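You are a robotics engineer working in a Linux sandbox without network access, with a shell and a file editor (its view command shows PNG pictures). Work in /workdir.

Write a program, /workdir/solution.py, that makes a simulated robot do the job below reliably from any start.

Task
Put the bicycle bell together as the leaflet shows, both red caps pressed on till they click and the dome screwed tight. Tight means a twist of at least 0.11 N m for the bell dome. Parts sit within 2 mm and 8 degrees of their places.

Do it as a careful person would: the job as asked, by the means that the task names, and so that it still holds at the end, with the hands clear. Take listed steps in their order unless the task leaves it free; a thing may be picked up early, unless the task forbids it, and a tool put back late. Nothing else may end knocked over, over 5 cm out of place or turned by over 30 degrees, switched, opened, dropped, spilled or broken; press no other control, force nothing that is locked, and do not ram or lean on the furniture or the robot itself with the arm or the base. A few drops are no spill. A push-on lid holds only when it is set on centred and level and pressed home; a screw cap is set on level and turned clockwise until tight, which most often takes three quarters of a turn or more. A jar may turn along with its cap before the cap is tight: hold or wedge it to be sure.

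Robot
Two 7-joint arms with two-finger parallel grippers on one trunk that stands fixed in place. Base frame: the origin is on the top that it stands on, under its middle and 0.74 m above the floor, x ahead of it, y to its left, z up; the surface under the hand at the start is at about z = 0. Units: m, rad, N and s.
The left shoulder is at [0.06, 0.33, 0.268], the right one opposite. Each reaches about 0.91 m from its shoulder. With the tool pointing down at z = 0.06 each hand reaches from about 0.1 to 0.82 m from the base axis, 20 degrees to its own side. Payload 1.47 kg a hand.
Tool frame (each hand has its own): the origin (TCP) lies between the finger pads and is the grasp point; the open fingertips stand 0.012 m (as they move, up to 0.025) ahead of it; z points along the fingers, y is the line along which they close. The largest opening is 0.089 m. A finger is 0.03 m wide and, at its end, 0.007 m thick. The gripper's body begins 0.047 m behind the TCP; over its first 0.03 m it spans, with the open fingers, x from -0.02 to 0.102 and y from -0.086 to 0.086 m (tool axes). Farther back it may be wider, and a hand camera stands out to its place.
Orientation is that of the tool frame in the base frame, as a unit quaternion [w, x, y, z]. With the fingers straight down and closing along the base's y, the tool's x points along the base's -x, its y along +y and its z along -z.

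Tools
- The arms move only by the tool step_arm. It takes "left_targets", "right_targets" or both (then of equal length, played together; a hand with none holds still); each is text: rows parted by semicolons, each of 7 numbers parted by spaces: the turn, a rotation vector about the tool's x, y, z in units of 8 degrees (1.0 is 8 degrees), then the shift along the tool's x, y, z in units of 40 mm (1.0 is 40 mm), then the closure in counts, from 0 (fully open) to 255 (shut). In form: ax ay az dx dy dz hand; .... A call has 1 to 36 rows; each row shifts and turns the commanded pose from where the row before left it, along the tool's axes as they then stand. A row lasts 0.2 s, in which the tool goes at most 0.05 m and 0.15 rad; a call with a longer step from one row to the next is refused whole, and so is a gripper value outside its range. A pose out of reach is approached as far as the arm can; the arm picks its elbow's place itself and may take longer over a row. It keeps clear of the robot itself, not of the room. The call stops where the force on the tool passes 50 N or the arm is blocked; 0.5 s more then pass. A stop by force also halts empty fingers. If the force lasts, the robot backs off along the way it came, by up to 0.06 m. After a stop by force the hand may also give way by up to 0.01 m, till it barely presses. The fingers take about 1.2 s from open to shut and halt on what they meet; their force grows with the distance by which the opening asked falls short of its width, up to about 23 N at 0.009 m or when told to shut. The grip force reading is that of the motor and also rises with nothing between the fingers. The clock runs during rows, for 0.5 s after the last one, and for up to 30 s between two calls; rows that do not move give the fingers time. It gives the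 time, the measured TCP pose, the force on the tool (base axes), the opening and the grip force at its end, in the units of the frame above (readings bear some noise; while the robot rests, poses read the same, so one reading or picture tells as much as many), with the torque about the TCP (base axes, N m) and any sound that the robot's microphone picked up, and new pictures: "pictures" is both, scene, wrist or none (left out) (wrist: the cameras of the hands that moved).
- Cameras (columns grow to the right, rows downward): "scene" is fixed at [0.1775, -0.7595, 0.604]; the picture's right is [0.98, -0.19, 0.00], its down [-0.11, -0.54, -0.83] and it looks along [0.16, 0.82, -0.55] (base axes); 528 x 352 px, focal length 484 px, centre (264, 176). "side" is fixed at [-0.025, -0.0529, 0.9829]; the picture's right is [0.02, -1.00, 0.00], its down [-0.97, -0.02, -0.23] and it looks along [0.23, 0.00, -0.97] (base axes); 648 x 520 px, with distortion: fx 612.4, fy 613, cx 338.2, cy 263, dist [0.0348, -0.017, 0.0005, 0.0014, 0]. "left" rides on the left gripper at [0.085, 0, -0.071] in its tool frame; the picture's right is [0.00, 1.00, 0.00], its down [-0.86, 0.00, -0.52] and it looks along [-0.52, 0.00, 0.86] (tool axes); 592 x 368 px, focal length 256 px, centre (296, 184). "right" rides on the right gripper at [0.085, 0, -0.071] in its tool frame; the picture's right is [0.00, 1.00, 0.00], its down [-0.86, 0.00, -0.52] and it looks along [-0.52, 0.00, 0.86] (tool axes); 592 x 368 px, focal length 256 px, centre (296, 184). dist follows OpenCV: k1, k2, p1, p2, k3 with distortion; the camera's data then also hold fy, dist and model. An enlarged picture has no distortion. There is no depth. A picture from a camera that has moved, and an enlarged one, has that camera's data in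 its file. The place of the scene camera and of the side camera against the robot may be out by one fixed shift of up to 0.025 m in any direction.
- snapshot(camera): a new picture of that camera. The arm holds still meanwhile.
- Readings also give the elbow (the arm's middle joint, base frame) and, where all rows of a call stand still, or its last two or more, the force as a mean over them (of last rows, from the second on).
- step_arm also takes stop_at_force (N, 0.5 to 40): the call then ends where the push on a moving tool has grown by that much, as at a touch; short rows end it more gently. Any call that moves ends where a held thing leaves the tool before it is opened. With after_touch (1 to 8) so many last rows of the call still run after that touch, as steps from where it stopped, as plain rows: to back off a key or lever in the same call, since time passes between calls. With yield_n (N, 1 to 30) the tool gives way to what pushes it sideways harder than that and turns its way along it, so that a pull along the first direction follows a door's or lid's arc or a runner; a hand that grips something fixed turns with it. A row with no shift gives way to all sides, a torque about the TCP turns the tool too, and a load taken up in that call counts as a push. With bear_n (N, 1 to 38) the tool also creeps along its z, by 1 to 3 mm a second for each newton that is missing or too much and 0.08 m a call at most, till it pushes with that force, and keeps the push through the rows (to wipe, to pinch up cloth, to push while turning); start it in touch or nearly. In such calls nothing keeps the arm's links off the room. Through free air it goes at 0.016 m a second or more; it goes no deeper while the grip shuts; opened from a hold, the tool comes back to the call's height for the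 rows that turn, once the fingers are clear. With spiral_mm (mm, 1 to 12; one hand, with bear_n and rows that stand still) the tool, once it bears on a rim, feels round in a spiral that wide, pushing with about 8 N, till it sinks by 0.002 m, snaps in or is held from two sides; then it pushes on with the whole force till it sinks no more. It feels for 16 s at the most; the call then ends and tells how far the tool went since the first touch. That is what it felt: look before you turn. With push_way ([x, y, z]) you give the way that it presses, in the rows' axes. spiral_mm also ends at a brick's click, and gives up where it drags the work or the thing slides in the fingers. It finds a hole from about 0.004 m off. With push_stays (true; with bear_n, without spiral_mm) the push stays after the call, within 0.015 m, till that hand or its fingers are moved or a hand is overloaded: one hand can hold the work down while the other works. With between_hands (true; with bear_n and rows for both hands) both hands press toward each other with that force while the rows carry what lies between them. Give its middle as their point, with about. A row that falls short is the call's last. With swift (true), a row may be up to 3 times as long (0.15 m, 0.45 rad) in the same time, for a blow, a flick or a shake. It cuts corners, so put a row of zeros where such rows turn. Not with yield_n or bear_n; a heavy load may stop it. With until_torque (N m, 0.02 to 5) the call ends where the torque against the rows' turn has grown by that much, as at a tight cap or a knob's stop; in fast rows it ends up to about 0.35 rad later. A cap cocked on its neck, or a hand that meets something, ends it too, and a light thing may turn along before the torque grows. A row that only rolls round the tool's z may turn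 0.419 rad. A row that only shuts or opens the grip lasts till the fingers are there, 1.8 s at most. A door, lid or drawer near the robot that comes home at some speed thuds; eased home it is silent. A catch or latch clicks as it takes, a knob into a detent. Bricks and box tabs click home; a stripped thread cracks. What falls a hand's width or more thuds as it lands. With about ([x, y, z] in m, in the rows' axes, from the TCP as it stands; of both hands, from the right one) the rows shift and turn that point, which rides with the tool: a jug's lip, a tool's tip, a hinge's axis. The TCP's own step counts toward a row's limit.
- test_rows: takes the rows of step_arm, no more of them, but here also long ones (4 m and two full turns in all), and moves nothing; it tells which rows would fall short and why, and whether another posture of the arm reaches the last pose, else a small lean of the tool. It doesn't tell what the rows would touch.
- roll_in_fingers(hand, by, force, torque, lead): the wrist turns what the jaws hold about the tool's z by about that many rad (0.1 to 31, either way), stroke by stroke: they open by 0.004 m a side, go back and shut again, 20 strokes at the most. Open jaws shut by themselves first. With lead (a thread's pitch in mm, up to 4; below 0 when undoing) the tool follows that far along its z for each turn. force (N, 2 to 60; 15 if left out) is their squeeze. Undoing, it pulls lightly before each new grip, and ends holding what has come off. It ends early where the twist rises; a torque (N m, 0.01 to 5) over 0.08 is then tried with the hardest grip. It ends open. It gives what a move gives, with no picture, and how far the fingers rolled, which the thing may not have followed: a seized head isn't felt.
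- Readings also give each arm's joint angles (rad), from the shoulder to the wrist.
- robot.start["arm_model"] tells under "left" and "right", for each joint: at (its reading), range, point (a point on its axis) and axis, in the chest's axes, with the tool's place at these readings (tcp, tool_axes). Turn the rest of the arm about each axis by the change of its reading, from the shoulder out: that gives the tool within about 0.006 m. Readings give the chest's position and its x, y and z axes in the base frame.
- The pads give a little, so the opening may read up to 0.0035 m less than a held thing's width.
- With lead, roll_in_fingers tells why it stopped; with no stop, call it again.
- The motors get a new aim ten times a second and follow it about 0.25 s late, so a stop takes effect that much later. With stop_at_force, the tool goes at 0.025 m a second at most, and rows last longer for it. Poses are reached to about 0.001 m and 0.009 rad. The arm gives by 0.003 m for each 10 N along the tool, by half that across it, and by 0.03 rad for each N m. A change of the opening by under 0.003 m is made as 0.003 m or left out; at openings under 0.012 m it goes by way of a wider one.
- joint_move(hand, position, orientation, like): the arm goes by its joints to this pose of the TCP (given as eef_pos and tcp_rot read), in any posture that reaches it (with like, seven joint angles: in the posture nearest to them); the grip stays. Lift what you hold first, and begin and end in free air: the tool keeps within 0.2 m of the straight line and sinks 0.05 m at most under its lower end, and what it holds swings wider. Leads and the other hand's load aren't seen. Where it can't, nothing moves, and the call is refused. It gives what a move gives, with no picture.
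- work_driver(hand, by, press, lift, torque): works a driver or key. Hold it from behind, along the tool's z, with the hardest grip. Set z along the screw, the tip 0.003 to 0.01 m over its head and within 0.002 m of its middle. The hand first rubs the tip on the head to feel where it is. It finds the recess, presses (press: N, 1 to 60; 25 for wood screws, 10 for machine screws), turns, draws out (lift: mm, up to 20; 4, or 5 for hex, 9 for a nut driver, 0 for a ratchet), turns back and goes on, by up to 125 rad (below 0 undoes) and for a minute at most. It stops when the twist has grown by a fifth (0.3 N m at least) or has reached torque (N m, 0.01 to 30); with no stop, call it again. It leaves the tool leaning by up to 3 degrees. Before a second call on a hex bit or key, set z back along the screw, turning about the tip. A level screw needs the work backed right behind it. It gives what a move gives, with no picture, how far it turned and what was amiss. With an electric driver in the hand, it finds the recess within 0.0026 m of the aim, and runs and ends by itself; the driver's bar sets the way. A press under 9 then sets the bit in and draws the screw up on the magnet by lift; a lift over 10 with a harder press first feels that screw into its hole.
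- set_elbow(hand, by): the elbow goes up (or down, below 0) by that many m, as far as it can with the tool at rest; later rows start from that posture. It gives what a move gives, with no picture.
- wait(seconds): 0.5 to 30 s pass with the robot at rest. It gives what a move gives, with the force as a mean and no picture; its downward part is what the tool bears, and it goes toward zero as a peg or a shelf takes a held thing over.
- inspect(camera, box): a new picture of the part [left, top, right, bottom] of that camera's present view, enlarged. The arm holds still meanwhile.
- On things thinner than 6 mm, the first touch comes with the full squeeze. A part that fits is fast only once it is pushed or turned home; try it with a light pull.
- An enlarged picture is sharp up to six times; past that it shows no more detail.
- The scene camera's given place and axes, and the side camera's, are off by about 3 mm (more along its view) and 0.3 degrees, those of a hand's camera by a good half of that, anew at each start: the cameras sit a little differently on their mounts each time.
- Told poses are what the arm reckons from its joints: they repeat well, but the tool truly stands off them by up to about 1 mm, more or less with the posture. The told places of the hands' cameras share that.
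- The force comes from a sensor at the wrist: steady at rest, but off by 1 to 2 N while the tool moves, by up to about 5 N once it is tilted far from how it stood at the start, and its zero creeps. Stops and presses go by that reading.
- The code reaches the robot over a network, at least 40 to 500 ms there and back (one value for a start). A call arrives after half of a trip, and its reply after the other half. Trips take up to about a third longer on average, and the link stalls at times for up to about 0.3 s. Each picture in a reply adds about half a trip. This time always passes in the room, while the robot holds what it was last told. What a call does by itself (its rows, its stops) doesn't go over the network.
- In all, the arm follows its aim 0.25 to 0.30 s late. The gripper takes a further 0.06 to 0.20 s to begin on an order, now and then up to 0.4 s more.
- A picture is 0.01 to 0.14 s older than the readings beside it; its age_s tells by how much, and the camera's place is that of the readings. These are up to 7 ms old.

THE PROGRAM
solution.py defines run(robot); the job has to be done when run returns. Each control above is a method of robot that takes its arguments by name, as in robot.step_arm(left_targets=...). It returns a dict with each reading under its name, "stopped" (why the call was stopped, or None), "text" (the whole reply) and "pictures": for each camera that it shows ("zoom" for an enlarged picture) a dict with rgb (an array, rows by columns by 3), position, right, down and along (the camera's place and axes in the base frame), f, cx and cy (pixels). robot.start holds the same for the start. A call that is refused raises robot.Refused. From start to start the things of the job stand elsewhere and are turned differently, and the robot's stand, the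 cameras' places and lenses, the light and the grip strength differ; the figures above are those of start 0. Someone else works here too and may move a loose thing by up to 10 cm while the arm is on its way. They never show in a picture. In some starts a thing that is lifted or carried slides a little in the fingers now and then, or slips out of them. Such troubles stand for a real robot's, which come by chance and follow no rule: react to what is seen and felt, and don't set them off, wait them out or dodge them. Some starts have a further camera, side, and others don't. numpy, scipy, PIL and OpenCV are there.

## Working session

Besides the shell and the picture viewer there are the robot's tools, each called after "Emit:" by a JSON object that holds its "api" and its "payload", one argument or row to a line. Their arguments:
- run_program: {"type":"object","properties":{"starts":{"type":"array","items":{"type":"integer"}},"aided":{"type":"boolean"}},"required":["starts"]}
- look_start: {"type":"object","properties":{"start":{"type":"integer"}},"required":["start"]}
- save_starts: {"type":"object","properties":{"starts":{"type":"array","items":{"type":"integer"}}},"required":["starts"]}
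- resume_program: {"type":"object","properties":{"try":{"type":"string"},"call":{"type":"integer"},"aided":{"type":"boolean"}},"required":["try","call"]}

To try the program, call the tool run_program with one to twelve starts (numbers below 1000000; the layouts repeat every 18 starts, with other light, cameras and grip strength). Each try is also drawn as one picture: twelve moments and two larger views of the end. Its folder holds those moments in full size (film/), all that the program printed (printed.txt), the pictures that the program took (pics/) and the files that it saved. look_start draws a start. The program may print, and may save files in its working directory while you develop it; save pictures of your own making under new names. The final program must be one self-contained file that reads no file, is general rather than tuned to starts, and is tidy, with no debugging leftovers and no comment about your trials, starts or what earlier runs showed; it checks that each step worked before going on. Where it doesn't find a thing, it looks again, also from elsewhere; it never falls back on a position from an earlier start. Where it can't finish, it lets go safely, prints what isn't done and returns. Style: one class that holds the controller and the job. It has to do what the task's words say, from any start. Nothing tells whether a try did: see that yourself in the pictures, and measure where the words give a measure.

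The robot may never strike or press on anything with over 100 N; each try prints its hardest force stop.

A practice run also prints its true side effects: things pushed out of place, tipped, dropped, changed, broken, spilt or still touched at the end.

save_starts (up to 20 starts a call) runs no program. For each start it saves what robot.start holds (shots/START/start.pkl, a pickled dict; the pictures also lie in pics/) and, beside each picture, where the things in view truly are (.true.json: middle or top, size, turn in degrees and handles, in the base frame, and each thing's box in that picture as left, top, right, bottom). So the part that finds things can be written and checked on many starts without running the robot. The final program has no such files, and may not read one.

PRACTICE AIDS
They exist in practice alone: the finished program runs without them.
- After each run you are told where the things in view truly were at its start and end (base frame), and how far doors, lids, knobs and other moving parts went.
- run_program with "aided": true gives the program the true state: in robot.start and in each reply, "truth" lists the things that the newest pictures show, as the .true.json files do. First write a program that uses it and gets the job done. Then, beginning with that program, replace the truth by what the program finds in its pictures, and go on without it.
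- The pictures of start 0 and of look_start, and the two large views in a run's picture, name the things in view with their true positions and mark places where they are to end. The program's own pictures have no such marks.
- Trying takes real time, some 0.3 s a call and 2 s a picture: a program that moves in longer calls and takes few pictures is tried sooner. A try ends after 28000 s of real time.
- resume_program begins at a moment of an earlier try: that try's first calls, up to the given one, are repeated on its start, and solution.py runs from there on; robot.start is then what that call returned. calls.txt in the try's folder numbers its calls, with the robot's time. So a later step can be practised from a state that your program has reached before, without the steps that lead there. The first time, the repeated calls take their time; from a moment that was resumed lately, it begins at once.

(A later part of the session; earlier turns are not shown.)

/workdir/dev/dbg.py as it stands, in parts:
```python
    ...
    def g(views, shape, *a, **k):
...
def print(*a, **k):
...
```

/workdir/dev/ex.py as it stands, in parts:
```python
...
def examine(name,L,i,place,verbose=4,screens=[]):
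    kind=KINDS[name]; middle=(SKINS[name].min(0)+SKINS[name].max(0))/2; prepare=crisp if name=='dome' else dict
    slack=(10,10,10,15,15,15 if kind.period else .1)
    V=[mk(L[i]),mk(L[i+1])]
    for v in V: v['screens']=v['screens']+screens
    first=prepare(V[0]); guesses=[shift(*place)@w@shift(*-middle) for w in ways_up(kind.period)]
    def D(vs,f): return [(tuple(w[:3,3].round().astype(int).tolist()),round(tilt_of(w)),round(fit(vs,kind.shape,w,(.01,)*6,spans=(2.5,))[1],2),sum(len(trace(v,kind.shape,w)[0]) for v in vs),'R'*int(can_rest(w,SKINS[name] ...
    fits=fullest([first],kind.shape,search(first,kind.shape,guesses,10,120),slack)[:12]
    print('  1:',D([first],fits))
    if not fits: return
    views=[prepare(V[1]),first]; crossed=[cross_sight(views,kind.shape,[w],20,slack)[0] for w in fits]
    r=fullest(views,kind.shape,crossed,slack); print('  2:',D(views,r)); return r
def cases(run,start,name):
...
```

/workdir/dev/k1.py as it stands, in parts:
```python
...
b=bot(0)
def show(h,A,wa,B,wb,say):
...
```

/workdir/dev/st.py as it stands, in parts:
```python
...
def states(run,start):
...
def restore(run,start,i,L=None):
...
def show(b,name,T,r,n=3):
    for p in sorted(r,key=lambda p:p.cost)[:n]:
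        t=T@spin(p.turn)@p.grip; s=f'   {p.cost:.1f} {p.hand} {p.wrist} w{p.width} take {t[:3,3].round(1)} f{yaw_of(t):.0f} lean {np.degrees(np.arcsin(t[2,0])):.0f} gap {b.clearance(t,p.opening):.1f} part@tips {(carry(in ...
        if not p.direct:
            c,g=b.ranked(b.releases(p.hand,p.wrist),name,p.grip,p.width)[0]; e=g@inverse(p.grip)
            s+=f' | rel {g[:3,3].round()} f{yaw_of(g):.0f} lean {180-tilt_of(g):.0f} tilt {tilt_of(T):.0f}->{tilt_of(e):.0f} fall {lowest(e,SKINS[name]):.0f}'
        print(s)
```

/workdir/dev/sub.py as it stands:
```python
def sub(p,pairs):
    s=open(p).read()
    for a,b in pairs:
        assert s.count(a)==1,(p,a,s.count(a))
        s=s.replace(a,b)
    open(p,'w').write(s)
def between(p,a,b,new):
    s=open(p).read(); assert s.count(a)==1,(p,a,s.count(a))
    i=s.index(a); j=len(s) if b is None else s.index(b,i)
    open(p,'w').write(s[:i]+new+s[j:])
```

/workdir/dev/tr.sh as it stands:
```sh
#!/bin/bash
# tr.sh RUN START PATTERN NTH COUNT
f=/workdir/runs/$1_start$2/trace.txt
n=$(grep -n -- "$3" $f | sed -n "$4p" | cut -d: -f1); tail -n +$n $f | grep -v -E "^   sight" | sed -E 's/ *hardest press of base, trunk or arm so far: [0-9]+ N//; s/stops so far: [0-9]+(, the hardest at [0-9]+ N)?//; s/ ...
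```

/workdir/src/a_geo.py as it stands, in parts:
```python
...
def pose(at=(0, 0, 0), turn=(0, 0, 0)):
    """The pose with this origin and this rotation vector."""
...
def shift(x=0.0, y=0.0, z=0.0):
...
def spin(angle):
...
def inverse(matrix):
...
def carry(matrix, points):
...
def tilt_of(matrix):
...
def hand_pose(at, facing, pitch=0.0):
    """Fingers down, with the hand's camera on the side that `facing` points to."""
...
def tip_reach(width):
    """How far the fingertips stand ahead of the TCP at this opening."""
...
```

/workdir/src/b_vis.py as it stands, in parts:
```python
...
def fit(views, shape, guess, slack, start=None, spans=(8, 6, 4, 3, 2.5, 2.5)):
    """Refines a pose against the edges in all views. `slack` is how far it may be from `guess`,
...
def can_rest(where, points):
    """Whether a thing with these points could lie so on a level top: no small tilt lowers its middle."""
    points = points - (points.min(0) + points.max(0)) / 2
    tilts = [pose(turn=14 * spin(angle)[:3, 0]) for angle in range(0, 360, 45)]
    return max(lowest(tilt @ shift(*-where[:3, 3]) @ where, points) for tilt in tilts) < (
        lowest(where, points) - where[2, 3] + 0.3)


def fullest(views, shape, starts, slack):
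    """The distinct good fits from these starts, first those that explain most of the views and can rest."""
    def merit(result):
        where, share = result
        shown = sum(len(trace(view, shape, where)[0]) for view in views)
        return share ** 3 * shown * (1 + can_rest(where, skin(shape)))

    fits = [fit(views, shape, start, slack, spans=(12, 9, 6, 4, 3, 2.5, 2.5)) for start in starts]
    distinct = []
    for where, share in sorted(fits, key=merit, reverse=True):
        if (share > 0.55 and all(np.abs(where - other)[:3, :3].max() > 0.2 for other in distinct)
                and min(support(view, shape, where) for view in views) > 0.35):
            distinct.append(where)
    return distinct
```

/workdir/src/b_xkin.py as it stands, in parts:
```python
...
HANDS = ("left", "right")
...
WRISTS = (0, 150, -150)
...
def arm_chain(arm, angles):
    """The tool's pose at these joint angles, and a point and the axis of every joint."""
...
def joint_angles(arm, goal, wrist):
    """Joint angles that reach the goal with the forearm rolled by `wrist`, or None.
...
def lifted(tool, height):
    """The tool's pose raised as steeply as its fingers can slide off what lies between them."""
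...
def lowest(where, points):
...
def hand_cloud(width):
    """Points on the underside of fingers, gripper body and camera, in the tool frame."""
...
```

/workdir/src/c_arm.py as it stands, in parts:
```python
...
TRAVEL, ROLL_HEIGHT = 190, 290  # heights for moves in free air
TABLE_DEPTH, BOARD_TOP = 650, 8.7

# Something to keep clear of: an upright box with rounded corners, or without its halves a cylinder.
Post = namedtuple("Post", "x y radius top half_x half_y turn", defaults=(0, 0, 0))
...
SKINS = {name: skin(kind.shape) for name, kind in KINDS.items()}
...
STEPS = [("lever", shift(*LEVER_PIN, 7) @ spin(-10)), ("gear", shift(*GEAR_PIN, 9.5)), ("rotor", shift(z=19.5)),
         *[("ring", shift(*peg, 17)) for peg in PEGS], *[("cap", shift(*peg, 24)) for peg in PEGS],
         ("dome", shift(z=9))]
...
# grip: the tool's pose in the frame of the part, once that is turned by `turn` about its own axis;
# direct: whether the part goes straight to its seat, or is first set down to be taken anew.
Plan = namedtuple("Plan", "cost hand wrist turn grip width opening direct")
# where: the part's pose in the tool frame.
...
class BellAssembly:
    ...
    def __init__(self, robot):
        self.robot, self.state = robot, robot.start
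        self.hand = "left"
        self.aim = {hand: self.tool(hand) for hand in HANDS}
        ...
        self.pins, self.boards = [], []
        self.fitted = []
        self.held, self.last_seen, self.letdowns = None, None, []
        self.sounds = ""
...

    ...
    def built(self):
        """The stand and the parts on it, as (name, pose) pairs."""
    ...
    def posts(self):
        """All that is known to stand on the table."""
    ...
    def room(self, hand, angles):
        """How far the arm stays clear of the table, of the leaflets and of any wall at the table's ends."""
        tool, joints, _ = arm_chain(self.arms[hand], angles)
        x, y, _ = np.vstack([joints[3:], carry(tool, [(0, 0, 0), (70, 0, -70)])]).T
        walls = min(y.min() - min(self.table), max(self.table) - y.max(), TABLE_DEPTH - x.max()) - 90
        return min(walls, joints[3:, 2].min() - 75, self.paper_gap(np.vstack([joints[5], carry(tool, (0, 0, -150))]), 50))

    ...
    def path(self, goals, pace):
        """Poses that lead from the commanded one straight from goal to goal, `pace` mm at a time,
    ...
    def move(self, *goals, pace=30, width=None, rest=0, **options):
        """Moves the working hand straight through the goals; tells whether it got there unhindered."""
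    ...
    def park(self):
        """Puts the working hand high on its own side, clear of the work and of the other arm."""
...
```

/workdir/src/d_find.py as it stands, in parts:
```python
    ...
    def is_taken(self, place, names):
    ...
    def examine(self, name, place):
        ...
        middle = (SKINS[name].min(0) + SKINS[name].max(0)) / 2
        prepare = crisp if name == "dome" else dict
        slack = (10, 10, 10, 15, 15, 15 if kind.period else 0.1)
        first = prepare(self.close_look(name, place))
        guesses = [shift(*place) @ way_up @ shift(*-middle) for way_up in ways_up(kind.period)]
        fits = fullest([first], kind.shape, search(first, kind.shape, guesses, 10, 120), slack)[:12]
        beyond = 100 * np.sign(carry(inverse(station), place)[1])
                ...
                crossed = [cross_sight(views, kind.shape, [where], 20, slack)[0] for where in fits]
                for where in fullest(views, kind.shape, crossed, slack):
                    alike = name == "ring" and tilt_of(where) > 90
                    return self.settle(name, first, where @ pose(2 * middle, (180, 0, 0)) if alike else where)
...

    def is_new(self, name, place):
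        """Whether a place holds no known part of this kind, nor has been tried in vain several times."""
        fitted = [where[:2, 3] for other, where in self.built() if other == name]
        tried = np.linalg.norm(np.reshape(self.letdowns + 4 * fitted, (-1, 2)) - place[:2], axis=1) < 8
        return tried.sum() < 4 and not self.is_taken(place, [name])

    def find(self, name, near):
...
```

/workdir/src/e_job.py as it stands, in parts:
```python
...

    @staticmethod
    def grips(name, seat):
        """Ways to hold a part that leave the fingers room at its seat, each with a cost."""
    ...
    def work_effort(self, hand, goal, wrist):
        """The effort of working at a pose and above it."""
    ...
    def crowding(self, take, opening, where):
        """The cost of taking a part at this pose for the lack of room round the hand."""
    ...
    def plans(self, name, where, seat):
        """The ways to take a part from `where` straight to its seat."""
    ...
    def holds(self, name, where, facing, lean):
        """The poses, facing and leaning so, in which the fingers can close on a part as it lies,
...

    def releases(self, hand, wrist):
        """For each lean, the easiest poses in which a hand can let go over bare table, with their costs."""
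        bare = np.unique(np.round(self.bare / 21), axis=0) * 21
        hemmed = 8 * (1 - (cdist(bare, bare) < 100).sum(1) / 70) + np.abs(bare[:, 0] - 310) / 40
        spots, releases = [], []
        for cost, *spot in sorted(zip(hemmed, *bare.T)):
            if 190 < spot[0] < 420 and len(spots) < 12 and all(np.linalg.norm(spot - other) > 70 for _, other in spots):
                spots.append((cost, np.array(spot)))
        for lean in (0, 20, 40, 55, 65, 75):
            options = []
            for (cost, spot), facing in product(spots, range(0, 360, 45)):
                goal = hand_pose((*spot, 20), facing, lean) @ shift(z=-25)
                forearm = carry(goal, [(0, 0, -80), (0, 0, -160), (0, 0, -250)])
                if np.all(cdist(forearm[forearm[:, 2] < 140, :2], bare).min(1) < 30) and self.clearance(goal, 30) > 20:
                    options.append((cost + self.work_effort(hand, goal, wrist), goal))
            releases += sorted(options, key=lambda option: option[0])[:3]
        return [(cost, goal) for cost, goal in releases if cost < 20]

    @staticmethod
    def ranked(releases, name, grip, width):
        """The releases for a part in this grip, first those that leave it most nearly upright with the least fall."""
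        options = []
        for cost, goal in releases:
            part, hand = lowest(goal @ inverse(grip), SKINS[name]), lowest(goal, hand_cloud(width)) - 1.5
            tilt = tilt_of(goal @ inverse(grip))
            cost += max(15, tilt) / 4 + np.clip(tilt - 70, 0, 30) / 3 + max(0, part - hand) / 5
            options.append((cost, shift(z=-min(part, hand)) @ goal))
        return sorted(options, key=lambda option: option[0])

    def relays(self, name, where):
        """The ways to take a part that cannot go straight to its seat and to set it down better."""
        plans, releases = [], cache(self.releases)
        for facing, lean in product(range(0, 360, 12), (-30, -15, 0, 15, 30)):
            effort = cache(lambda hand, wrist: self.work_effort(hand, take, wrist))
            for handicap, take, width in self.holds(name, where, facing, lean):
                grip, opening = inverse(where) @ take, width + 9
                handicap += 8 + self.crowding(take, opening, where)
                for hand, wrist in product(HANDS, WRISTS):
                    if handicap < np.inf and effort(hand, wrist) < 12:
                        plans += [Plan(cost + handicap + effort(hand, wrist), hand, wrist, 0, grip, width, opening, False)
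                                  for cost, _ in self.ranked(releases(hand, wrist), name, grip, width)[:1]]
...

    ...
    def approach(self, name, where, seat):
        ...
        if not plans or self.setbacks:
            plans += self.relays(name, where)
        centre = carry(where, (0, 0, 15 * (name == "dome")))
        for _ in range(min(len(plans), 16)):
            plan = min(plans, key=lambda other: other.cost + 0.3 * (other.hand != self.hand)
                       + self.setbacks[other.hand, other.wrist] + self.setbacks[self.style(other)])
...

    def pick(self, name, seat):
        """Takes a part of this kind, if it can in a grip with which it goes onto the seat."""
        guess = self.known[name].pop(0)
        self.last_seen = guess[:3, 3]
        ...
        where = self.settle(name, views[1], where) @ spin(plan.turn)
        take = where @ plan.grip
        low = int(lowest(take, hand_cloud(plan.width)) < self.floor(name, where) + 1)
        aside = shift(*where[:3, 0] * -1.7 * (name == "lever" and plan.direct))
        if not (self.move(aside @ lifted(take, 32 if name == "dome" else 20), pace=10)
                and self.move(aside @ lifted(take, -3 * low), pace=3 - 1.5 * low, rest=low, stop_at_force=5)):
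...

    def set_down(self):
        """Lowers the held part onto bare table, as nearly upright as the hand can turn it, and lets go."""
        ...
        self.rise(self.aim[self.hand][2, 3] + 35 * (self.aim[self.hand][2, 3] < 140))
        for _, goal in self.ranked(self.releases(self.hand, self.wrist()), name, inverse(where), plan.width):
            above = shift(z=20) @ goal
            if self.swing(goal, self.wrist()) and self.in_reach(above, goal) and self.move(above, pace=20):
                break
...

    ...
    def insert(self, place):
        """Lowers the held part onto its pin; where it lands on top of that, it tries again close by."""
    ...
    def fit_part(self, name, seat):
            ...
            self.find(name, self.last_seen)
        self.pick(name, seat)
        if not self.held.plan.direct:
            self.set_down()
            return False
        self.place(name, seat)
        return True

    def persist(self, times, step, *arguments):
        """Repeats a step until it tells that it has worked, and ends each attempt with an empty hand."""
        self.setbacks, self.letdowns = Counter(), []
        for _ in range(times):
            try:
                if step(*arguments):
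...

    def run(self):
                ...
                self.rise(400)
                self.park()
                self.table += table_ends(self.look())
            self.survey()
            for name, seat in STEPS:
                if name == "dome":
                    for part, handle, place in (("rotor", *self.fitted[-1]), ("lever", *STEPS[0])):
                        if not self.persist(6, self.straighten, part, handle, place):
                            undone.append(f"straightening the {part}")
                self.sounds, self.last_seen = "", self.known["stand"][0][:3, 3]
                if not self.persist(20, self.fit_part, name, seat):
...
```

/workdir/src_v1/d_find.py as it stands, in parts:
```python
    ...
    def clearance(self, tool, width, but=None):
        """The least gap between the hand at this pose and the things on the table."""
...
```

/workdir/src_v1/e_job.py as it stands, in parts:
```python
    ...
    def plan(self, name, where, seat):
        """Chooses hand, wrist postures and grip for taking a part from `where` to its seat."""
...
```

```bash
cd /workdir; python3 - <<'E'
import sys; sys.path.insert(0,'dev')
from sub import *
sub('src/b_vis.py',[("def fullest(views, shape, starts, slack):","def fullest(views, shape, starts, slack, least):"),("if (share > 0.55 and all(","if (share > least and all("),
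('''    tilts = [pose(turn=14 * spin(angle)[:3, 0]) for angle in range(0, 360, 45)]
    return max(lowest(tilt @ shift(*-where[:3, 3]) @ where, points) for tilt in tilts) < (
        lowest(where, points) - where[2, 3] + 0.3)
''','''    lying = shift(*-where[:3, 3]) @ where
    tilted = [pose(turn=14 * spin(angle)[:3, 0]) @ lying for angle in range(0, 360, 45)]
    return all(lowest(other, points) < lowest(lying, points) + 0.3 for other in tilted)
''')])
sub('src/d_find.py',[
('''        prepare = crisp if name == "dome" else dict
''','''        prepare, least = (crisp, 0.72) if name == "dome" else (dict, 0.55)
'''),
("guesses, 10, 120), slack)[:12]","guesses, 10, 120), slack, least)[:12]"),
('''                for where in fullest(views, kind.shape, crossed, slack):
''','''                for where in fullest(views, kind.shape, crossed, slack, least):
                    if not can_rest(where, SKINS[name]):
                        where = fit([first], kind.shape, where, slack)[0]
''')])
sub('src/e_job.py',[("cost += max(15, tilt) / 4 + np.clip(tilt - 70, 0, 30) / 3 + max(0, part - hand) / 5","cost += max(15, tilt) / 8 + np.clip(tilt - 45, 0, 90) / 2.5 + max(0, part - hand) / 2.5"),
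("(-30, -15, 0, 15, 30)","(-40, -30, -15, 0, 15, 30, 45)"),("(0, 20, 40, 55, 65, 75)","(0, 20, 40, 55, 65, 75, 82)")])
E
cd dev; sed -i 's/120),slack)/120),slack,least)/; s/crossed,slack)/crossed,slack,least)/; s/    slack=(10,10,10,15,15,15 if kind.period else .1)/    slack=(10,10,10,15,15,15 if kind.period else .1); least=.72 if name=="dome" else .55/' ex.py
cat > r6.py <<'E'
from ex import *
import time
for s,sel in ((408,(170,195,97)),(409,(67,)),(412,(125,)),(407,(67,)),(406,(80,95))):
  L,ii=states(33,s)
  for i in sel:
    i=min(ii,key=lambda k:abs(k-i)); b,(name,T,seat)=restore(33,s,i,L)
    t=time.time(); r=b.plans(name,T,seat) or b.relays(name,T); print(s,i,name,T[:3,3],len(r),'%.0fs'%(time.time()-t))
    show(b,name,T,r,2)
    if not r: print('   holds',[(f,l,round(b.clearance(t,w+9),1)) for f in range(0,360,36) for l in (-30,0,15) for c,t,w in list(b.holds(name,T,f,l))[:1]])
E
python3 r6.py | sed 's/np.float64//g'
```

```text
408 170 dome [352.42 -79.24  29.94] 4719 61s
   36.2 right 0 w58 take [358.2 -70.4  41.6] f60 lean -40 gap 20.5 part@tips [-0.6 -0.6 -5.6] | rel [299. 299.  33.] f45 lean 65 tilt 163->62 fall 0
   36.3 right 0 w58 take [356.2 -73.9  41.6] f60 lean -40 gap 22.5 part@tips [ 2.5 -0.6 -8.1] | rel [299. 299.  29.] f45 lean 65 tilt 163->62 fall 0
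408 195 dome [248.43 476.9   29.68] 0 45s
   holds [(0, -30, (120.2)), (0, 0, (87.3)), (0, 15, (73.3)), (36, -30, (137.4)), (36, 0, (101.8)), (36, 15, (82.7)), (72, -30, (120.9)), (72, 0, (86.7)), (72, 15, (71.4)), (108, -30, (102.5)), (108, 0, (93.0)), (108, 15, (89.8)), (144, -30, (97.8)), (144, 0, (105.6)), (144, 15, (111.4)), (180, -30, (95.6)), (180, 0, (103.8)), (180, 15, (115.8)), (216, -30, (79.0)), (216, 0, (92.8)), (216, 15, (110.8)), (252, -30, (91.0)), (252, 0, (100.5)), (252, 15, (113.5)), (288, -30, (97.8)), (288, 0, (108.0)), (288, 15, (114.6)), (324, -30, (101.6)), (324, 0, (95.1)), (324, 15, (92.9))]
408 97 cap [  39.41 -141.21    4.96] 2490 35s
   26.5 right 0 w12 take [  40.2 -144.6   28.7] f144 lean -30 gap 6.8 part@tips [14.2  2.3 -5.6] | rel [315. 306.  30.] f90 lean 20 tilt 87->48 fall 9
   26.8 left 150 w12 take [  37.3 -142.5   28.2] f144 lean -40 gap 7.8 part@tips [14.3  2.3 -6.5] | rel [309. 309.  30.] f45 lean 20 tilt 87->42 fall 9
409 67 ring [100.04 251.18   2.41] 2 1s
   11.4 left 0 w14 take [101.7 248.8  29.6] f-60 lean -30 gap 3.2 part@tips [11.  0.  0.]
   22.7 left 150 w14 take [101.7 248.8  29.6] f-60 lean -30 gap 3.2 part@tips [11.  0.  0.]
412 125 ring [195.38 -94.37   2.65] 0 5s
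   holds [(0, -30, (-14.8)), (0, 0, (-3.0)), (0, 15, (-6.4)), (36, -30, (-22.0)), (36, 0, (-3.2)), (36, 15, (-3.1)), (72, -30, (-17.6)), (72, 0, (-3.4)), (72, 15, (-6.1)), (108, -30, (-19.9)), (108, 0, (-10.3)), (108, 15, (-19.8)), (144, -30, (-17.0)), (144, 0, (-16.8)), (144, 15, (-17.4)), (180, -30, (-8.1)), (180, 0, (-24.8)), (180, 15, (-11.1)), (216, -30, (-3.5)), (216, 0, (-11.7)), (216, 15, (-5.0)), (252, -30, (-11.6)), (252, 0, (-20.1)), (252, 15, (-5.9)), (288, -30, (-15.0)), (288, 0, (-19.6)), (288, 15, (-20.4)), (324, -30, (-17.4)), (324, 0, (-14.8)), (324, 15, (-17.7))]
407 67 ring [219.45 -40.76  74.65] 0 5s
   holds [(0, -30, (-4.0)), (0, 0, (-3.3)), (0, 15, (-3.5)), (36, -30, (-4.0)), (36, 0, (-3.0)), (36, 15, (-3.5)), (72, -30, (-4.0)), (72, 0, (-3.3)), (72, 15, (-3.5)), (108, -30, (-4.0)), (108, 0, (-3.1)), (108, 15, (-3.5)), (144, -30, (-4.0)), (144, 0, (-3.0)), (144, 15, (-3.5)), (180, -30, (-4.0)), (180, 0, (-3.0)), (180, 15, (-3.5)), (216, -30, (-4.0)), (216, 0, (-3.3)), (216, 15, (-3.5)), (252, -30, (-4.0)), (252, 0, (-3.2)), (252, 15, (-3.5)), (288, -30, (-4.0)), (288, 0, (-3.0)), (288, 15, (-3.4)), (324, -30, (-2.6)), (324, 0, (-3.0)), (324, 15, (-3.4))]
406 80 cap [179.97 218.6    4.36] 1449 46s
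   29.9 left 0 w12 take [176.6 218.3  28.4] f-36 lean -30 gap 20.1 part@tips [14.2 -2.2 -5.4] | rel [367. 682.  31.] f45 lean 40 tilt 89->37 fall 16
   30.7 left 0 w10 take [176.9 218.8  28.3] f-0 lean -30 gap 12.6 part@tips [14.7  0.2 -5.6] | rel [351. 603.  30.] f45 lean 20 tilt 89->39 fall 9
406 95 cap [348.83 590.08  -0.74] 1562 35s
   58.9 left 0 w10 take [352.9 596.9  27.8] f60 lean -40 gap 23.8 part@tips [12.3 -0.1  2.2] | rel [357. 652.  29.] f90 lean 55 tilt 179->85 fall 18
   60.1 left 0 w10 take [350.9 593.5  27.8] f60 lean -40 gap 20.8 part@tips [15.3 -0.1 -0.4] | rel [357. 652.  29.] f90 lean 55 tilt 179->85 fall 22
```

```bash
cd /workdir; dev/tr.sh 033 409 "EXAMINE ring.*v66" 1 300 "zzz" | awk '/HITCH/{n++} n<2' | cut -c1-150 | uniq -c | head -36; ls -la --time-style=full-iso runs/033_start4*/trace.txt | cut -c33-
```

```text
      1  EXAMINE ring [115. 266. 20.] v66-67 [100.04 251.18 2.41] yaw 90 tilt 0 low -0.6
      1 == pick ring
      1  plans 2 1.3s [(11.4, 'l', 0, 120, -30), (22.6, 'l', 150, 120, -30)]
      1  relays 9 19.9s [(45.7, 'l', 0, 13, 'lean', 30), (46.9, 'l', 0, 13, 'lean', 30)]
      1 313 swing l [60.3 202.2 190. ] -60 err [-0.5 0.1 0.6] F [-0.2 -0. -0.6] w 0.0 [91 -46 -14 160 1 93 23] 
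      3  no reach left 0 [102. 249. 30.] -60
      1 314 move l [170. 202.2 190. ] -60 err [0.1 -0.3 0.3] F [0. 0.4 0.1] w 0.0 
      1  refused left [330. 250. 290.] 180 [107. -34. -61. 119. 150. -81. 56.] 4 own
      1 322 swing l [330. 120. 289.9] 180 err [0.2 0.1 0.3] F [0.4 -0.9 -0.5] w 0.0 [146 -30 -82 105 150 -81 71] 
      1 327 swing l [164.7 261.6 190. ] -60 err [0.1 0.3 -0.1] F [-0.1 0.2 -0.5] w 0.0 [143 -53 -69 148 150 -88 -133] 
      2  no reach left 150 [102. 249. 30.] -60
      1 328 move l [170. 261.6 190. ] -60 err [-0.1 -0.1 -0.1] F [-0.2 -0.2 -0.4] w 0.0 
      1  refused left [330. 250. 290.] 0 [17. -39. -0. 141. 0. 79. 17.] 4 own
      1 338 swing l [330. 120. 290.] -0 err [-0.5 -0.5 0.6] F [0.1 0.2 -0.3] w 0.0 [36 -27 1 132 1 74 37] 
      1 340 swing l [60.3 200. 190. ] -60 err [-0.2 0. 0.5] F [-0.1 -0.3 -0.5] w 0.0 [91 -45 -14 159 1 93 23] 
      3  no reach left 0 [102. 247. 29.] -60
      1 342 move l [170. 200. 190.] -60 err [0. -0.6 -0.3] F [-0.2 -0. -0.1] w 0.0 
      1 343 swing l [50.4 209.3 190. ] -72 err [-0.2 -0.1 -0. ] F [-0.1 0.1 -1.1] w 0.0 [94 -46 -10 160 1 95 17] 
      3  no reach left 0 [101. 247. 29.] -72
      1 345 move l [170. 209.3 190. ] -72 err [-0.1 -0.4 0.6] F [-0.3 0.1 -0.6] w 0.0 
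      1 347 swing l [161. 273.3 190. ] -48 err [0. 0.5 0.4] F [-0.5 0.2 -0.4] w 0.0 [27 -47 10 160 0 96 -15] 
      3  no reach left 0 [103. 248. 29.] -48
      1 348 move l [170. 273.3 190. ] -48 err [0.1 -0.2 0.3] F [-0.2 0.5 -0.5] w 0.0 
      1  refused left [330. 250. 290.] 180 [107. -34. -61. 119. 150. -81. 56.] 4 own
      1 356 swing l [330. 120. 289.9] 180 err [0.5 -0. 0.5] F [-0.1 0.2 -0.3] w 0.0 [145 -30 -81 106 150 -80 71] 
      1 361 swing l [164.3 260. 190. ] -60 err [0.2 0. -0.2] F [-0.1 0.4 -0.3] w 0.0 [144 -53 -69 148 150 -88 -133] 
      2  no reach left 150 [102. 247. 29.] -60
      1 362 move l [170. 260. 190.] -60 err [-0.6 0.2 0.2] F [-0.3 0.3 -0.2] w 0.0 
      1  refused left [330. 250. 290.] 0 [17. -39. -0. 141. 0. 79. 17.] 4 own
      1 372 swing l [330. 120. 290.] -0 err [-0.7 -0.9 -0. ] F [-0.6 -0.1 -0.6] w 0.0 [36 -27 1 133 1 74 37] 
      1 380 swing l [330. 250. 290.] -180 err [0.4 1.1 -0.2] F [-0. 0.1 -0.3] w 0.0 [-72 -33 60 119 -151 -80 -22] 
      1  refused left [164. 260. 190.] -60 [-60. -74. 64. 148. -150. -88. 89.] 1 it found no way there; nothing moved
      1 383 swing l [214.2 260. 220. ] -60 err [-0.3 0.2 -0. ] F [-0.2 0.3 -0.6] w 0.0 [-73 -74 64 138 -150 -91 83] 
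      3  no reach left -150 [102. 247. 29.] -60
      1 392 swing l [330. 250. 290.] -0 err [-0.3 -0.1 -0.2] F [0.4 0.3 -1.2] w 0.0 [16 -40 1 141 0 79 16] 
      1  refused left [330. 250. 290.] 180 [107. -34. -61. 119. 150. -81. 56.] 4 own
027-01-02 07:10:46.534190277 +0000 runs/033_start406/trace.txt
027-01-02 06:56:38.053061427 +0000 runs/033_start407/trace.txt
027-01-02 07:27:09.527797789 +0000 runs/033_start408/trace.txt
027-01-02 07:06:03.814488511 +0000 runs/033_start409/trace.txt
027-01-02 07:26:09.942876000 +0000 runs/033_start410/trace.txt
027-01-02 07:17:56.804965151 +0000 runs/033_start411/trace.txt
027-01-02 07:06:23.548948276 +0000 runs/033_start412/trace.txt
027-01-02 06:57:28.299161596 +0000 runs/033_start413/trace.txt
```

```bash
cd /workdir; python3 - <<'E'
import sys; sys.path.insert(0,'dev')
from sub import *
between('src/e_job.py',"    def releases(","    @staticmethod\n    def style",'''    def releases(self, hand, wrist):
        """The easiest poses in which a hand can let go over bare table, each with its cost and its lean."""
        bare = np.unique(np.round(self.bare / 21), axis=0) * 21
        hemmed = 8 * (1 - (cdist(bare, bare) < 100).sum(1) / 70) + np.abs(bare[:, 0] - 310) / 40
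        spots, releases = [], []
        for cost, *spot in sorted(zip(hemmed, *bare.T)):
            if 190 < spot[0] < 420 and len(spots) < 12 and all(np.linalg.norm(spot - other) > 70 for _, other in spots):
                spots.append((cost, np.array(spot)))
        for lean in RELEASE_LEANS:
            options = []
            for (cost, spot), facing in product(spots, range(0, 360, 45)):
                goal = hand_pose((*spot, 20), facing, lean) @ shift(z=-25)
                forearm = carry(goal, [(0, 0, -80), (0, 0, -160), (0, 0, -250)])
                if np.all(cdist(forearm[forearm[:, 2] < 140, :2], bare).min(1) < 30) and self.clearance(goal, 30) > 20:
                    options.append(((cost + self.work_effort(hand, goal, wrist)) / 2, lean, goal))
            releases += sorted(options, key=lambda option: option[0])[:3]
        return [release for release in releases if release[0] < 10]

    @staticmethod
    def landings(name, grip, width):
        """For each lean, the cost of the part's tilt and fall when it is let go so, and the TCP's height for that."""
        landings = {}
        for lean in RELEASE_LEANS:
            tool = hand_pose((0, 0, 0), 0, lean)
            part, hand = lowest(tool @ inverse(grip), SKINS[name]), lowest(tool, hand_cloud(width)) - 1.5
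            tilt = tilt_of(tool @ inverse(grip))
            landings[lean] = max(15, tilt) / 8 + (np.clip(tilt - 45, 0, 90) + max(0, part - hand)) / 2.5, -min(part, hand)
        return landings

    def relays(self, name, where):
        """The ways to take a part that cannot go straight to its seat and to set it down better."""
        plans, releases = [], cache(self.releases)
        for facing, lean in product(range(0, 360, 12), (-40, -30, -15, 0, 15, 30, 45)):
            effort = cache(lambda hand, wrist: self.work_effort(hand, take, wrist))
            for handicap, take, width in self.holds(name, where, facing, lean):
                grip, opening = inverse(where) @ take, width + 9
                handicap += 10 + self.crowding(take, opening, where)
                landings = self.landings(name, grip, width)
                for hand, wrist in product(HANDS, WRISTS):
                    if handicap < np.inf and effort(hand, wrist) < 12 and releases(hand, wrist):
                        release = min(cost + landings[slant][0] for cost, slant, _ in releases(hand, wrist))
                        plans.append(Plan(handicap + effort(hand, wrist) + release, hand, wrist, 0, grip, width, opening, False))
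        return plans

    def drags(self, name, where):
        """The ways to set a corner of the shut fingers on top of a part that lies hemmed in."""
        points, plans = carry(where, SKINS[name]), []
        top = points[points[:, 2] > points[:, 2].max() - 0.5].mean(0)
        for facing, lean in product(range(0, 360, 15), (-40, -25, 25, 45)):
            take = hand_pose(top, facing, lean) @ shift(15 * np.sign(lean), 0, -tip_reach(0))
            handicap = self.crowding(take, 0, where) + self.crowding(lifted(take, 36), 36, where)
            plans += [Plan(handicap + self.work_effort(hand, take, wrist), hand, wrist, 0, inverse(where) @ take, 0, 36, False)
                      for hand, wrist in product(HANDS, WRISTS) if handicap < np.inf]
        return [plan for plan in plans if plan.cost < 30]

''')
sub('src/e_job.py',[
('''            plans += self.relays(name, where)
''','''            plans += self.relays(name, where)
        if (not plans or self.letdowns_at(where[:3, 3]) > 1) and lowest(where, SKINS[name]) < BOARD_TOP + 3:
            plans = self.drags(name, where) or plans
'''),
('''    def pick(self, name, seat):
        """Takes a part of this kind, if it can in a grip with which it goes onto the seat."""
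''','''    def drag(self, take):
        """Bears lightly on a part with shut fingers and draws it toward where there is most room."""
        low = shift(z=3 - lowest(take, hand_cloud(0))) @ take
        ways = [spin(angle)[:3, 0] for angle in range(0, 360, 20)]
        way = max(ways, key=lambda way: sum(min(self.clearance(shift(*way * far) @ low, 0), far) / far for far in (8, 20, 45)))
        self.move(width=0)
        self.move(lifted(take, 15), pace=10)
        self.move(lifted(take, -5), pace=1.5, stop_at_force=4)
        start = shift(z=-1.5) @ self.aim[self.hand]
        self.move(start, rest=1)
        self.move(shift(*45 * way) @ start, pace=3, stop_at_force=12)
        self.move(lifted(self.aim[self.hand], 40), pace=10)

    def pick(self, name, seat):
        """Takes a part of this kind, if it can in a grip with which it goes onto the seat.
        One that it cannot take at all it draws out into the open."""
'''),
('''        take = where @ plan.grip
''','''        take = where @ plan.grip
        if not plan.width:
            return self.drag(take)
'''),
('''        for _, goal in self.ranked(self.releases(self.hand, self.wrist()), name, inverse(where), plan.width):
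            above = shift(z=20) @ goal
''','''        landings, releases = self.landings(name, inverse(where), plan.width), self.releases(self.hand, self.wrist())
        for _, lean, goal in sorted(releases, key=lambda release: release[0] + landings[release[1]][0]):
            goal = shift(z=landings[lean][1] - goal[2, 3]) @ goal
            above = shift(z=20) @ goal
'''),
('''        self.pick(name, seat)
        if not self.held.plan.direct:
            self.set_down()
            return False
        self.place(name, seat)
        return True
''','''        if name == "dome" and np.hypot(*(self.known[name][0] - self.known["stand"][0])[:2, 3]) > 40:
            self.askew = [part for part, handle, place in (("rotor", *self.fitted[-1]), ("lever", *STEPS[0]))
                          if not self.persist(6, self.straighten, part, handle, place)]
        self.pick(name, seat)
        if not (self.held and self.held.plan.direct):
            return False
        self.place(name, seat)
        return True
'''),
('''        self.setbacks, self.letdowns = Counter(), []
        for _ in range(times):
''','''        for _ in range(times):
'''),
('''                if name == "dome":
                    for part, handle, place in (("rotor", *self.fitted[-1]), ("lever", *STEPS[0])):
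                        if not self.persist(6, self.straighten, part, handle, place):
                            undone.append(f"straightening the {part}")
''','''                self.setbacks, self.letdowns = Counter(), []
'''),
('''        self.park()
        print(f"Not done''','''        self.park()
        undone += [f"straightening the {name}" for name in self.askew]
        print(f"Not done'''),
])
sub('src/d_find.py',[('''    def is_new(self, name, place):
        """Whether a place holds no known part of this kind, nor has been tried in vain several times."""
        fitted = [where[:2, 3] for other, where in self.built() if other == name]
        tried = np.linalg.norm(np.reshape(self.letdowns + 4 * fitted, (-1, 2)) - place[:2], axis=1) < 8
        return tried.sum() < 4 and not self.is_taken(place, [name])
''','''    def letdowns_at(self, place):
        return sum(np.linalg.norm(spot - place[:2]) < 8 for spot in self.letdowns)

    def is_new(self, name, place):
        """Whether a place holds no known part of this kind, nor has been tried in vain several times."""
        fitted = any(other == name and np.linalg.norm(where[:2, 3] - place[:2]) < 8 for other, where in self.built())
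        return not (fitted or self.is_taken(place, [name]) or self.letdowns_at(place) > 4)
''')])
sub('src/c_arm.py',[("        self.fitted = []\n","        self.fitted, self.askew = [], []\n"),
("TABLE_DEPTH, BOARD_TOP = 650, 8.7\n","TABLE_DEPTH, BOARD_TOP = 650, 8.7\nRELEASE_LEANS = (0, 20, 40, 55, 65, 75, 82)\n"),
("# direct: whether the part goes straight to its seat, or is first set down to be taken anew.\n","# width: that of the part between the fingers, or 0 if it is only dragged;\n# direct: whether the part goes straight to its seat, or is first set down to be taken anew.\n"),
('''        x, y, _ = np.vstack([joints[3:], carry(tool, [(0, 0, 0), (70, 0, -70)])]).T
        walls = min(y.min() - min(self.table), max(self.table) - y.max(), TABLE_DEPTH - x.max()) - 90
''','''        x, y, _ = np.vstack([joints[3:], carry(tool, [(0, 40, -30), (0, -40, -30), (70, 0, -70)])]).T
        walls = np.min(np.min([y - min(self.table), max(self.table) - y, TABLE_DEPTH - x], 0) - [90, 90, 90, 90, 55, 55, 55])
''')])
sub('dev/st.py',[("c,g=b.ranked(b.releases(p.hand,p.wrist),name,p.grip,p.width)[0]; e=g@inverse(p.grip)","La=b.landings(name,p.grip,p.width); c,l,g=min(b.releases(p.hand,p.wrist),key=lambda r:r[0]+La[r[1]][0]); g=shift(z=La[l][1]-g[2,3])@g; e=g@inverse(p.grip)"),("if not p.direct:","if not p.direct and p.width:")])
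E
cd dev; cat > r6.py <<'E'
from ex import *
import time
for run,s,sel in ((33,408,(170,195)),(33,409,(67,)),(33,412,(125,)),(33,406,(80,95)),(32,402,(67,)),(32,405,(81,)),(32,404,(210,82))):
  L,ii=states(run,s)
  for i in sel:
    i=min(ii,key=lambda k:abs(k-i)); b,(name,T,seat)=restore(run,s,i,L); b.boards=[p._replace(top=7) for p in b.boards]
    t=time.time(); r=b.plans(name,T,seat) or b.relays(name,T); print(s,i,name,T[:3,3],len(r),'%.0fs'%(time.time()-t))
    show(b,name,T,r,1)
    if len(r)<50:
        r=b.drags(name,T); print('  drags',len(r)); show(b,name,T,r,2)
        for p in sorted(r,key=lambda p:p.cost)[:1]:
            take=T@p.grip; low = shift(z=3 - lowest(take, hand_cloud(0))) @ take
            print('   way',max(range(0,360,20),key=lambda a:sum(min(b.clearance(shift(*spin(a)[:3,0]*far)@low,0),far)/far for far in (8,20,45))))
E
python3 r6.py | sed 's/np.float64//g'
```

```text
408 170 dome [352.42 -79.24  29.94] 4719 57s
   32.6 right 0 w58 take [358.2 -70.4  41.6] f60 lean -40 gap 20.5 part@tips [-0.6 -0.6 -5.6] | rel [268. 425.  33.] f135 lean 65 tilt 163->62 fall 0
408 195 dome [248.43 476.9   29.68] 575 61s
   44.0 left -150 w58 take [248.9 471.3  34.3] f-84 lean -40 gap 85.0 part@tips [ -1.3  -0.1 -14.1] | rel [299. 299.  32.] f45 lean 65 tilt 177->77 fall -0
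409 67 ring [100.04 251.18   2.41] 2 1s
   11.4 left 0 w14 take [101.7 248.8  29.6] f-60 lean -30 gap 3.2 part@tips [11.  0.  0.]
  drags 6
   7.2 left 0 w0 take [102.1 247.6  30.6] f-60 lean -40 gap 3.9 part@tips [15.  0. -0.]
   15.0 right 150 w0 take [102.1 247.6  30.6] f-60 lean -40 gap 3.9 part@tips [15.  0. -0.]
   way 280
412 125 ring [195.38 -94.37   2.65] 0 6s
  drags 0
406 80 cap [179.97 218.6    4.36] 1449 43s
   27.2 left 0 w12 take [176.6 218.3  28.4] f-36 lean -30 gap 20.1 part@tips [14.2 -2.2 -5.4] | rel [309. 729.  30.] f45 lean 20 tilt 89->49 fall 9
406 95 cap [348.83 590.08  -0.74] 1562 34s
   53.8 left 0 w10 take [352.9 596.9  27.8] f60 lean -40 gap 23.8 part@tips [12.3 -0.1  2.2] | rel [357. 736.  29.] f90 lean 55 tilt 179->85 fall 18
402 67 lever [42.92 37.73 19.78] 0 3s
  drags 0
405 81 gear [304.99 -35.25   0.76] 19 32s
   69.8 right 0 w20 take [307.7 -27.1  29.4] f72 lean -30 gap 1.2 part@tips [ 6.8 -0.1  4.1] | rel [378. 481.  27.] f90 lean 65 tilt 177->88 fall 10
  drags 139
   3.3 right 0 w0 take [307.2 -31.4  38.5] f60 lean -40 gap 2.6 part@tips [20.9 -0.   7.5]
   3.4 right 0 w0 take [308.1 -32.1  38.5] f45 lean -40 gap 2.6 part@tips [20.9  0.   7.5]
   way 20
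404 210 gear [175.74  30.52   1.17] 2503 35s
   51.2 right -150 w21 take [173.8  27.1  29.4] f-120 lean -40 gap 6.3 part@tips [15.1  0.  -0.8] | rel [315. 376.  27.] f90 lean 65 tilt 177->72 fall 19
404 82 lever [48.69 56.8   3.05] 21 19s
   76.1 left 150 w23 take [48.4 64.5 30.6] f48 lean -30 gap 4.7 part@tips [9.  5.4 1.7] | rel [315. 295.  29.] f90 lean 55 tilt 162->109 fall 0
  drags 0
```

```bash
cd /workdir/dev; cat > r7.py <<'E'
from ex import *
L,ii=states(33,408); b,(name,T,seat)=restore(33,408,170,L); print(b.table)
for h in HANDS:
  for w in WRISTS: print(h,w,[(l,round(c,1)) for c,l,g in b.releases(h,w) if l>=55][::3])
for lean in (65,75,82):
  for h,w in product(HANDS,WRISTS):
    o=[]
    for y,f in product((250,330,410),range(0,360,45)):
        g=hand_pose((315,y,20),f,lean)@shift(z=-25); a=joint_angles(b.arms[h],g,w)
        if a is not None: o.append((round(b.effort(h,g,w),1),-round(b.room(h,a)),y,f,arm_chain(b.arms[h],a)[1][3:,2].round().tolist(),a.round().tolist()))
    if o: print(lean,h,w,sorted(o)[0])
L,ii=states(33,412); b,(name,T,seat)=restore(33,412,125,L); b.boards=[p._replace(top=7) for p in b.boards]; print([np.round(p) for p in b.boards],b.known['stand'][0][:3,3])
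p=carry(T,SKINS[name]); top=p[p[:,2]>p[:,2].max()-.5].mean(0); o=[]
for f,l in product(range(0,360,15),(-40,-25,25,45)):
    take=hand_pose(top,f,l)@shift(15*np.sign(l),0,-tip_reach(0))
    o.append((round(min(b.clearance(lifted(take,k),0) for k in (0,20,45)),1),round(b.clearance(lifted(take,36),36),1),f,l,round(min(b.work_effort(h,take,w) for h in HANDS for w in WRISTS),1)))
print(sorted(o)[::-1][:8])
E
python3 r7.py | sed 's/np.float64//g'
```

```text
[-500, 500, (-818.9), (79.60000000000002), (-79.09999999999997), (538.9000000000001)]
left 0 [(55, (2.8)), (65, (4.4))]
left 150 [(55, (2.2)), (65, (5.7))]
left -150 [(55, (3.3)), (65, (4.2))]
right 0 [(55, (4.2)), (65, (5.6))]
right 150 [(55, (5.2)), (65, (6.1))]
right -150 [(55, (5.8)), (65, (6.1))]
65 left 0 ((6.4), -19, 250, 45, [413.0, 175.0, 175.0, 94.0], [-28.0, -56.0, 117.0, 164.0, 0.0, 34.0, 126.0])
65 left 150 (inf, 5, 250, 45, [382.0, 70.0, 70.0, 94.0], [-67.0, -59.0, 148.0, 135.0, 150.0, -41.0, -21.0])
65 left -150 ((6.0), -19, 250, 90, [237.0, 118.0, 118.0, 94.0], [-81.0, -93.0, 110.0, 105.0, -150.0, -76.0, -76.0])
65 right 0 ((6.0), -19, 250, 45, [277.0, 127.0, 127.0, 94.0], [-46.0, -84.0, 115.0, 127.0, 0.0, -36.0, 84.0])
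65 right 150 ((8.1), -19, 410, 90, [299.0, 192.0, 192.0, 94.0], [-148.0, -78.0, -123.0, 66.0, 150.0, -1.0, 146.0])
65 right -150 ((7.2), -19, 410, 90, [245.0, 114.0, 114.0, 94.0], [-154.0, -90.0, -118.0, 66.0, -150.0, -1.0, 72.0])
75 left 0 (inf, 10, 250, 45, [373.0, 139.0, 139.0, 65.0], [-29.0, -63.0, 125.0, 158.0, 0.0, 41.0, 131.0])
75 left 150 (inf, 29, 410, 0, [237.0, 58.0, 58.0, 65.0], [0.0, -88.0, -145.0, 157.0, 150.0, -14.0, 64.0])
75 left -150 (inf, 10, 250, 45, [206.0, 79.0, 79.0, 65.0], [-40.0, -97.0, 118.0, 129.0, -150.0, -48.0, -81.0])
75 right 0 (inf, 10, 250, 0, [244.0, 111.0, 111.0, 65.0], [-43.0, -91.0, 112.0, 93.0, 0.0, 41.0, 107.0])
75 right 150 (inf, 10, 250, 90, [240.0, 121.0, 121.0, 65.0], [170.0, -92.0, -110.0, 107.0, 150.0, 9.0, 114.0])
75 right -150 (inf, 10, 250, 45, [258.0, 125.0, 125.0, 65.0], [-38.0, -88.0, 112.0, 110.0, -150.0, 15.0, -118.0])
82 left 0 (inf, 30, 410, 90, [345.0, 109.0, 109.0, 45.0], [-74.0, -69.0, 128.0, 146.0, 0.0, 55.0, 133.0])
82 left 150 (inf, 58, 410, 0, [193.0, 17.0, 17.0, 44.0], [-5.0, -96.0, -150.0, 151.0, 150.0, -23.0, 57.0])
82 left -150 (inf, 32, 410, 90, [159.0, 43.0, 43.0, 44.0], [-82.0, -107.0, 116.0, 117.0, -150.0, -62.0, -79.0])
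82 right 0 (inf, 31, 250, 0, [210.0, 84.0, 84.0, 44.0], [-42.0, -98.0, 110.0, 90.0, 0.0, 45.0, 110.0])
82 right 150 (inf, 31, 250, 90, [146.0, 65.0, 65.0, 44.0], [164.0, -112.0, -105.0, 103.0, 150.0, 2.0, 95.0])
82 right -150 (inf, 31, 250, 45, [149.0, 66.0, 66.0, 44.0], [-31.0, -111.0, 106.0, 106.0, -150.0, 6.0, -96.0])
[array([281., 116.,   1.,   7.,  90.,  45.,  -4.]), array([ 183., -200.,    1.,    7.,   90.,   52.,  -13.])] [234.81 -60.04  71.27]
[((-0.3), (-11.5), 90, 45, (4.1)), ((-1.2), (-3.1), 30, 45, (6.3)), ((-1.2), (-9.8), 75, 45, (9.7)), ((-1.4), (-2.6), 45, 45, (10.2)), ((-1.5), (-4.8), 15, 45, (4.6)), ((-1.5), (-10.5), 0, 45, (2.1)), ((-1.6), (-12.8), 270, -40, (2.3)), ((-1.7), (-11.2), 105, 45, (4.6))]
```

```bash
cd /workdir; python3 - <<'E'
import sys; sys.path.insert(0,'dev')
from sub import *
sub('src/e_job.py',[
('''        top = points[points[:, 2] > points[:, 2].max() - 0.5].mean(0)
''','''        top = points[points[:, 2] > points[:, 2].max() - 1]
'''),
('''            take = hand_pose(top, facing, lean) @ shift(15 * np.sign(lean), 0, -tip_reach(0))
            handicap = self.crowding(take, 0, where) + self.crowding(lifted(take, 36), 36, where)
''','''            nearest = top[np.argmin(lean * top @ spin(facing)[:3, 0])]
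            take = hand_pose((top.mean(0) + nearest) / 2, facing, lean) @ shift(15 * np.sign(lean), 0, -tip_reach(0))
            handicap = self.crowding(take, 0, where) + self.crowding(lifted(take, 36), 24, where)
'''),("inverse(where) @ take, 0, 36, False)","inverse(where) @ take, 0, 24, False)"),
("goal = hand_pose((*spot, 20), facing, lean) @ shift(z=-25)","goal = hand_pose((*spot, max(20, lean - 42)), facing, lean) @ shift(z=-25)")])
sub('src/c_arm.py',[("(0, 20, 40, 55, 65, 75, 82)","(0, 20, 40, 55, 65, 75)")])
E
cd dev; sed -i 's/for run,s,sel in .*/for run,s,sel in ((33,408,(170,195)),(33,412,(125,)),(32,402,(67,)),(32,404,(210,82))):/' r6.py; python3 r6.py | sed 's/np.float64//g'
```

```text
408 170 dome [352.42 -79.24  29.94] 4719 56s
   30.3 right 0 w58 take [358.2 -70.4  41.6] f60 lean -40 gap 20.5 part@tips [-0.6 -0.6 -5.6] | rel [298. 298.  35.] f45 lean 75 tilt 163->52 fall 8
408 195 dome [248.43 476.9   29.68] 575 59s
   40.0 left -150 w58 take [249.8 463.4  34.3] f-84 lean -40 gap 81.2 part@tips [-7.4 -0.1 -9. ] | rel [298. 298.  37.] f45 lean 75 tilt 177->67 fall 0
412 125 ring [195.38 -94.37   2.65] 0 5s
  drags 0
402 67 lever [42.92 37.73 19.78] 0 3s
  drags 0
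404 210 gear [175.74  30.52   1.17] 2503 30s
   51.2 right -150 w21 take [173.8  27.1  29.4] f-120 lean -40 gap 6.3 part@tips [15.1  0.  -0.8] | rel [315. 376.  27.] f90 lean 65 tilt 177->72 fall 19
404 82 lever [48.69 56.8   3.05] 21 18s
   76.1 left 150 w23 take [48.4 64.5 30.6] f48 lean -30 gap 4.7 part@tips [9.  5.4 1.7] | rel [315. 295.  29.] f90 lean 55 tilt 162->109 fall 0
  drags 0
```

```bash
cd /workdir/dev; cat > r7.py <<'E'
from ex import *
def why(b,tool,width):
    P_=b.posts()+b.pins; x,y,radius,top,hx,hy,turn=np.array(P_).T; pts=carry(tool,hand_cloud(width))
    local=(pts[:,:1]-x+1j*(pts[:,1:2]-y))*np.exp(-1j*np.radians(turn))
    be=np.hypot(np.maximum(abs(local.real)-hx,0),np.maximum(abs(local.imag)-hy,0))-radius
    g=np.maximum(be,pts[:,2:]-top); i,j=np.unravel_index(g.argmin(),g.shape); out=(round(g.min(),1),tuple(np.round(P_[j][:4]).astype(int).tolist()),pts[i].round().tolist())
    for n,w in b.built():
        s=carry(w,SKINS[n][::5]); g=np.maximum(cdist(pts[:,:2],s[:,:2])-3.5,pts[:,2:]-s[:,2]); i,j=np.unravel_index(g.argmin(),g.shape)
        if g.min()<out[0]: out=(round(g.min(),1),n,s[j].round().tolist(),pts[i].round().tolist())
    return out
for run,s,i in ((33,412,125),(32,402,67),(32,404,82)):
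  L,ii=states(run,s); b,(name,T,seat)=restore(run,s,i,L); b.boards=[p._replace(top=7) for p in b.boards]
  p=carry(T,SKINS[name]); top=p[p[:,2]>p[:,2].max()-1]; o=[]
  for f,l in product(range(0,360,15),(-40,-25,25,45)):
    ne=top[np.argmin(l*top@spin(f)[:3,0])]; take=hand_pose((top.mean(0)+ne)/2,f,l)@shift(15*np.sign(l),0,-tip_reach(0))
    w=min([why(b,lifted(take,k),0) for k in (0,20,45)]+[why(b,lifted(take,36+k),24) for k in (0,20,45)],key=lambda e:e[0])
    o.append((w[0],f,l,round(min(b.work_effort(h,take,w) for h in HANDS for w in WRISTS),1),w[1:]))
  print(s); [print('  ',e) for e in sorted(o,key=lambda e:-e[0])[:4]]
E
python3 r7.py | sed 's/np.float64//g'
```

```text
412
   ((0.5), 30, 45, (6.4), ('lever', [197.0, -67.0, 74.0], [198.0, -71.0, 55.0]))
   ((0.2), 60, 45, (22.8), ((235, -60, 0, 8), [203.0, -96.0, 8.0]))
   ((-1.0), 210, -40, (5.7), ((183, -200, 1, 7), [101.0, -170.0, 2.0]))
   ((-1.5), 45, 45, (12.0), ('lever', [197.0, -67.0, 74.0], [195.0, -68.0, 60.0]))
402
   ((-13.6), 270, 45, inf, ((48, 0, 25, 112), [49.0, 11.0, 60.0]))
   ((-14.5), 255, 45, (4.5), ((48, 0, 25, 112), [50.0, 10.0, 60.0]))
   ((-14.7), 285, 45, (4.2), ((48, 0, 25, 112), [47.0, 10.0, 60.0]))
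   ((-15.3), 105, 25, (0.1), ((48, 0, 25, 112), [48.0, 10.0, 72.0]))
404
   ((-0.5), 300, 45, (9.7), ((0, 0, 48, 55), [17.0, 44.0, 54.0]))
   ((-0.6), 120, -40, (6.4), ((0, 0, 48, 55), [18.0, 44.0, 54.0]))
   ((-1.0), 135, -40, (4.1), ((0, 0, 48, 55), [20.0, 43.0, 52.0]))
   ((-1.0), 315, 45, (7.2), ((0, 0, 48, 55), [20.0, 43.0, 52.0]))
```

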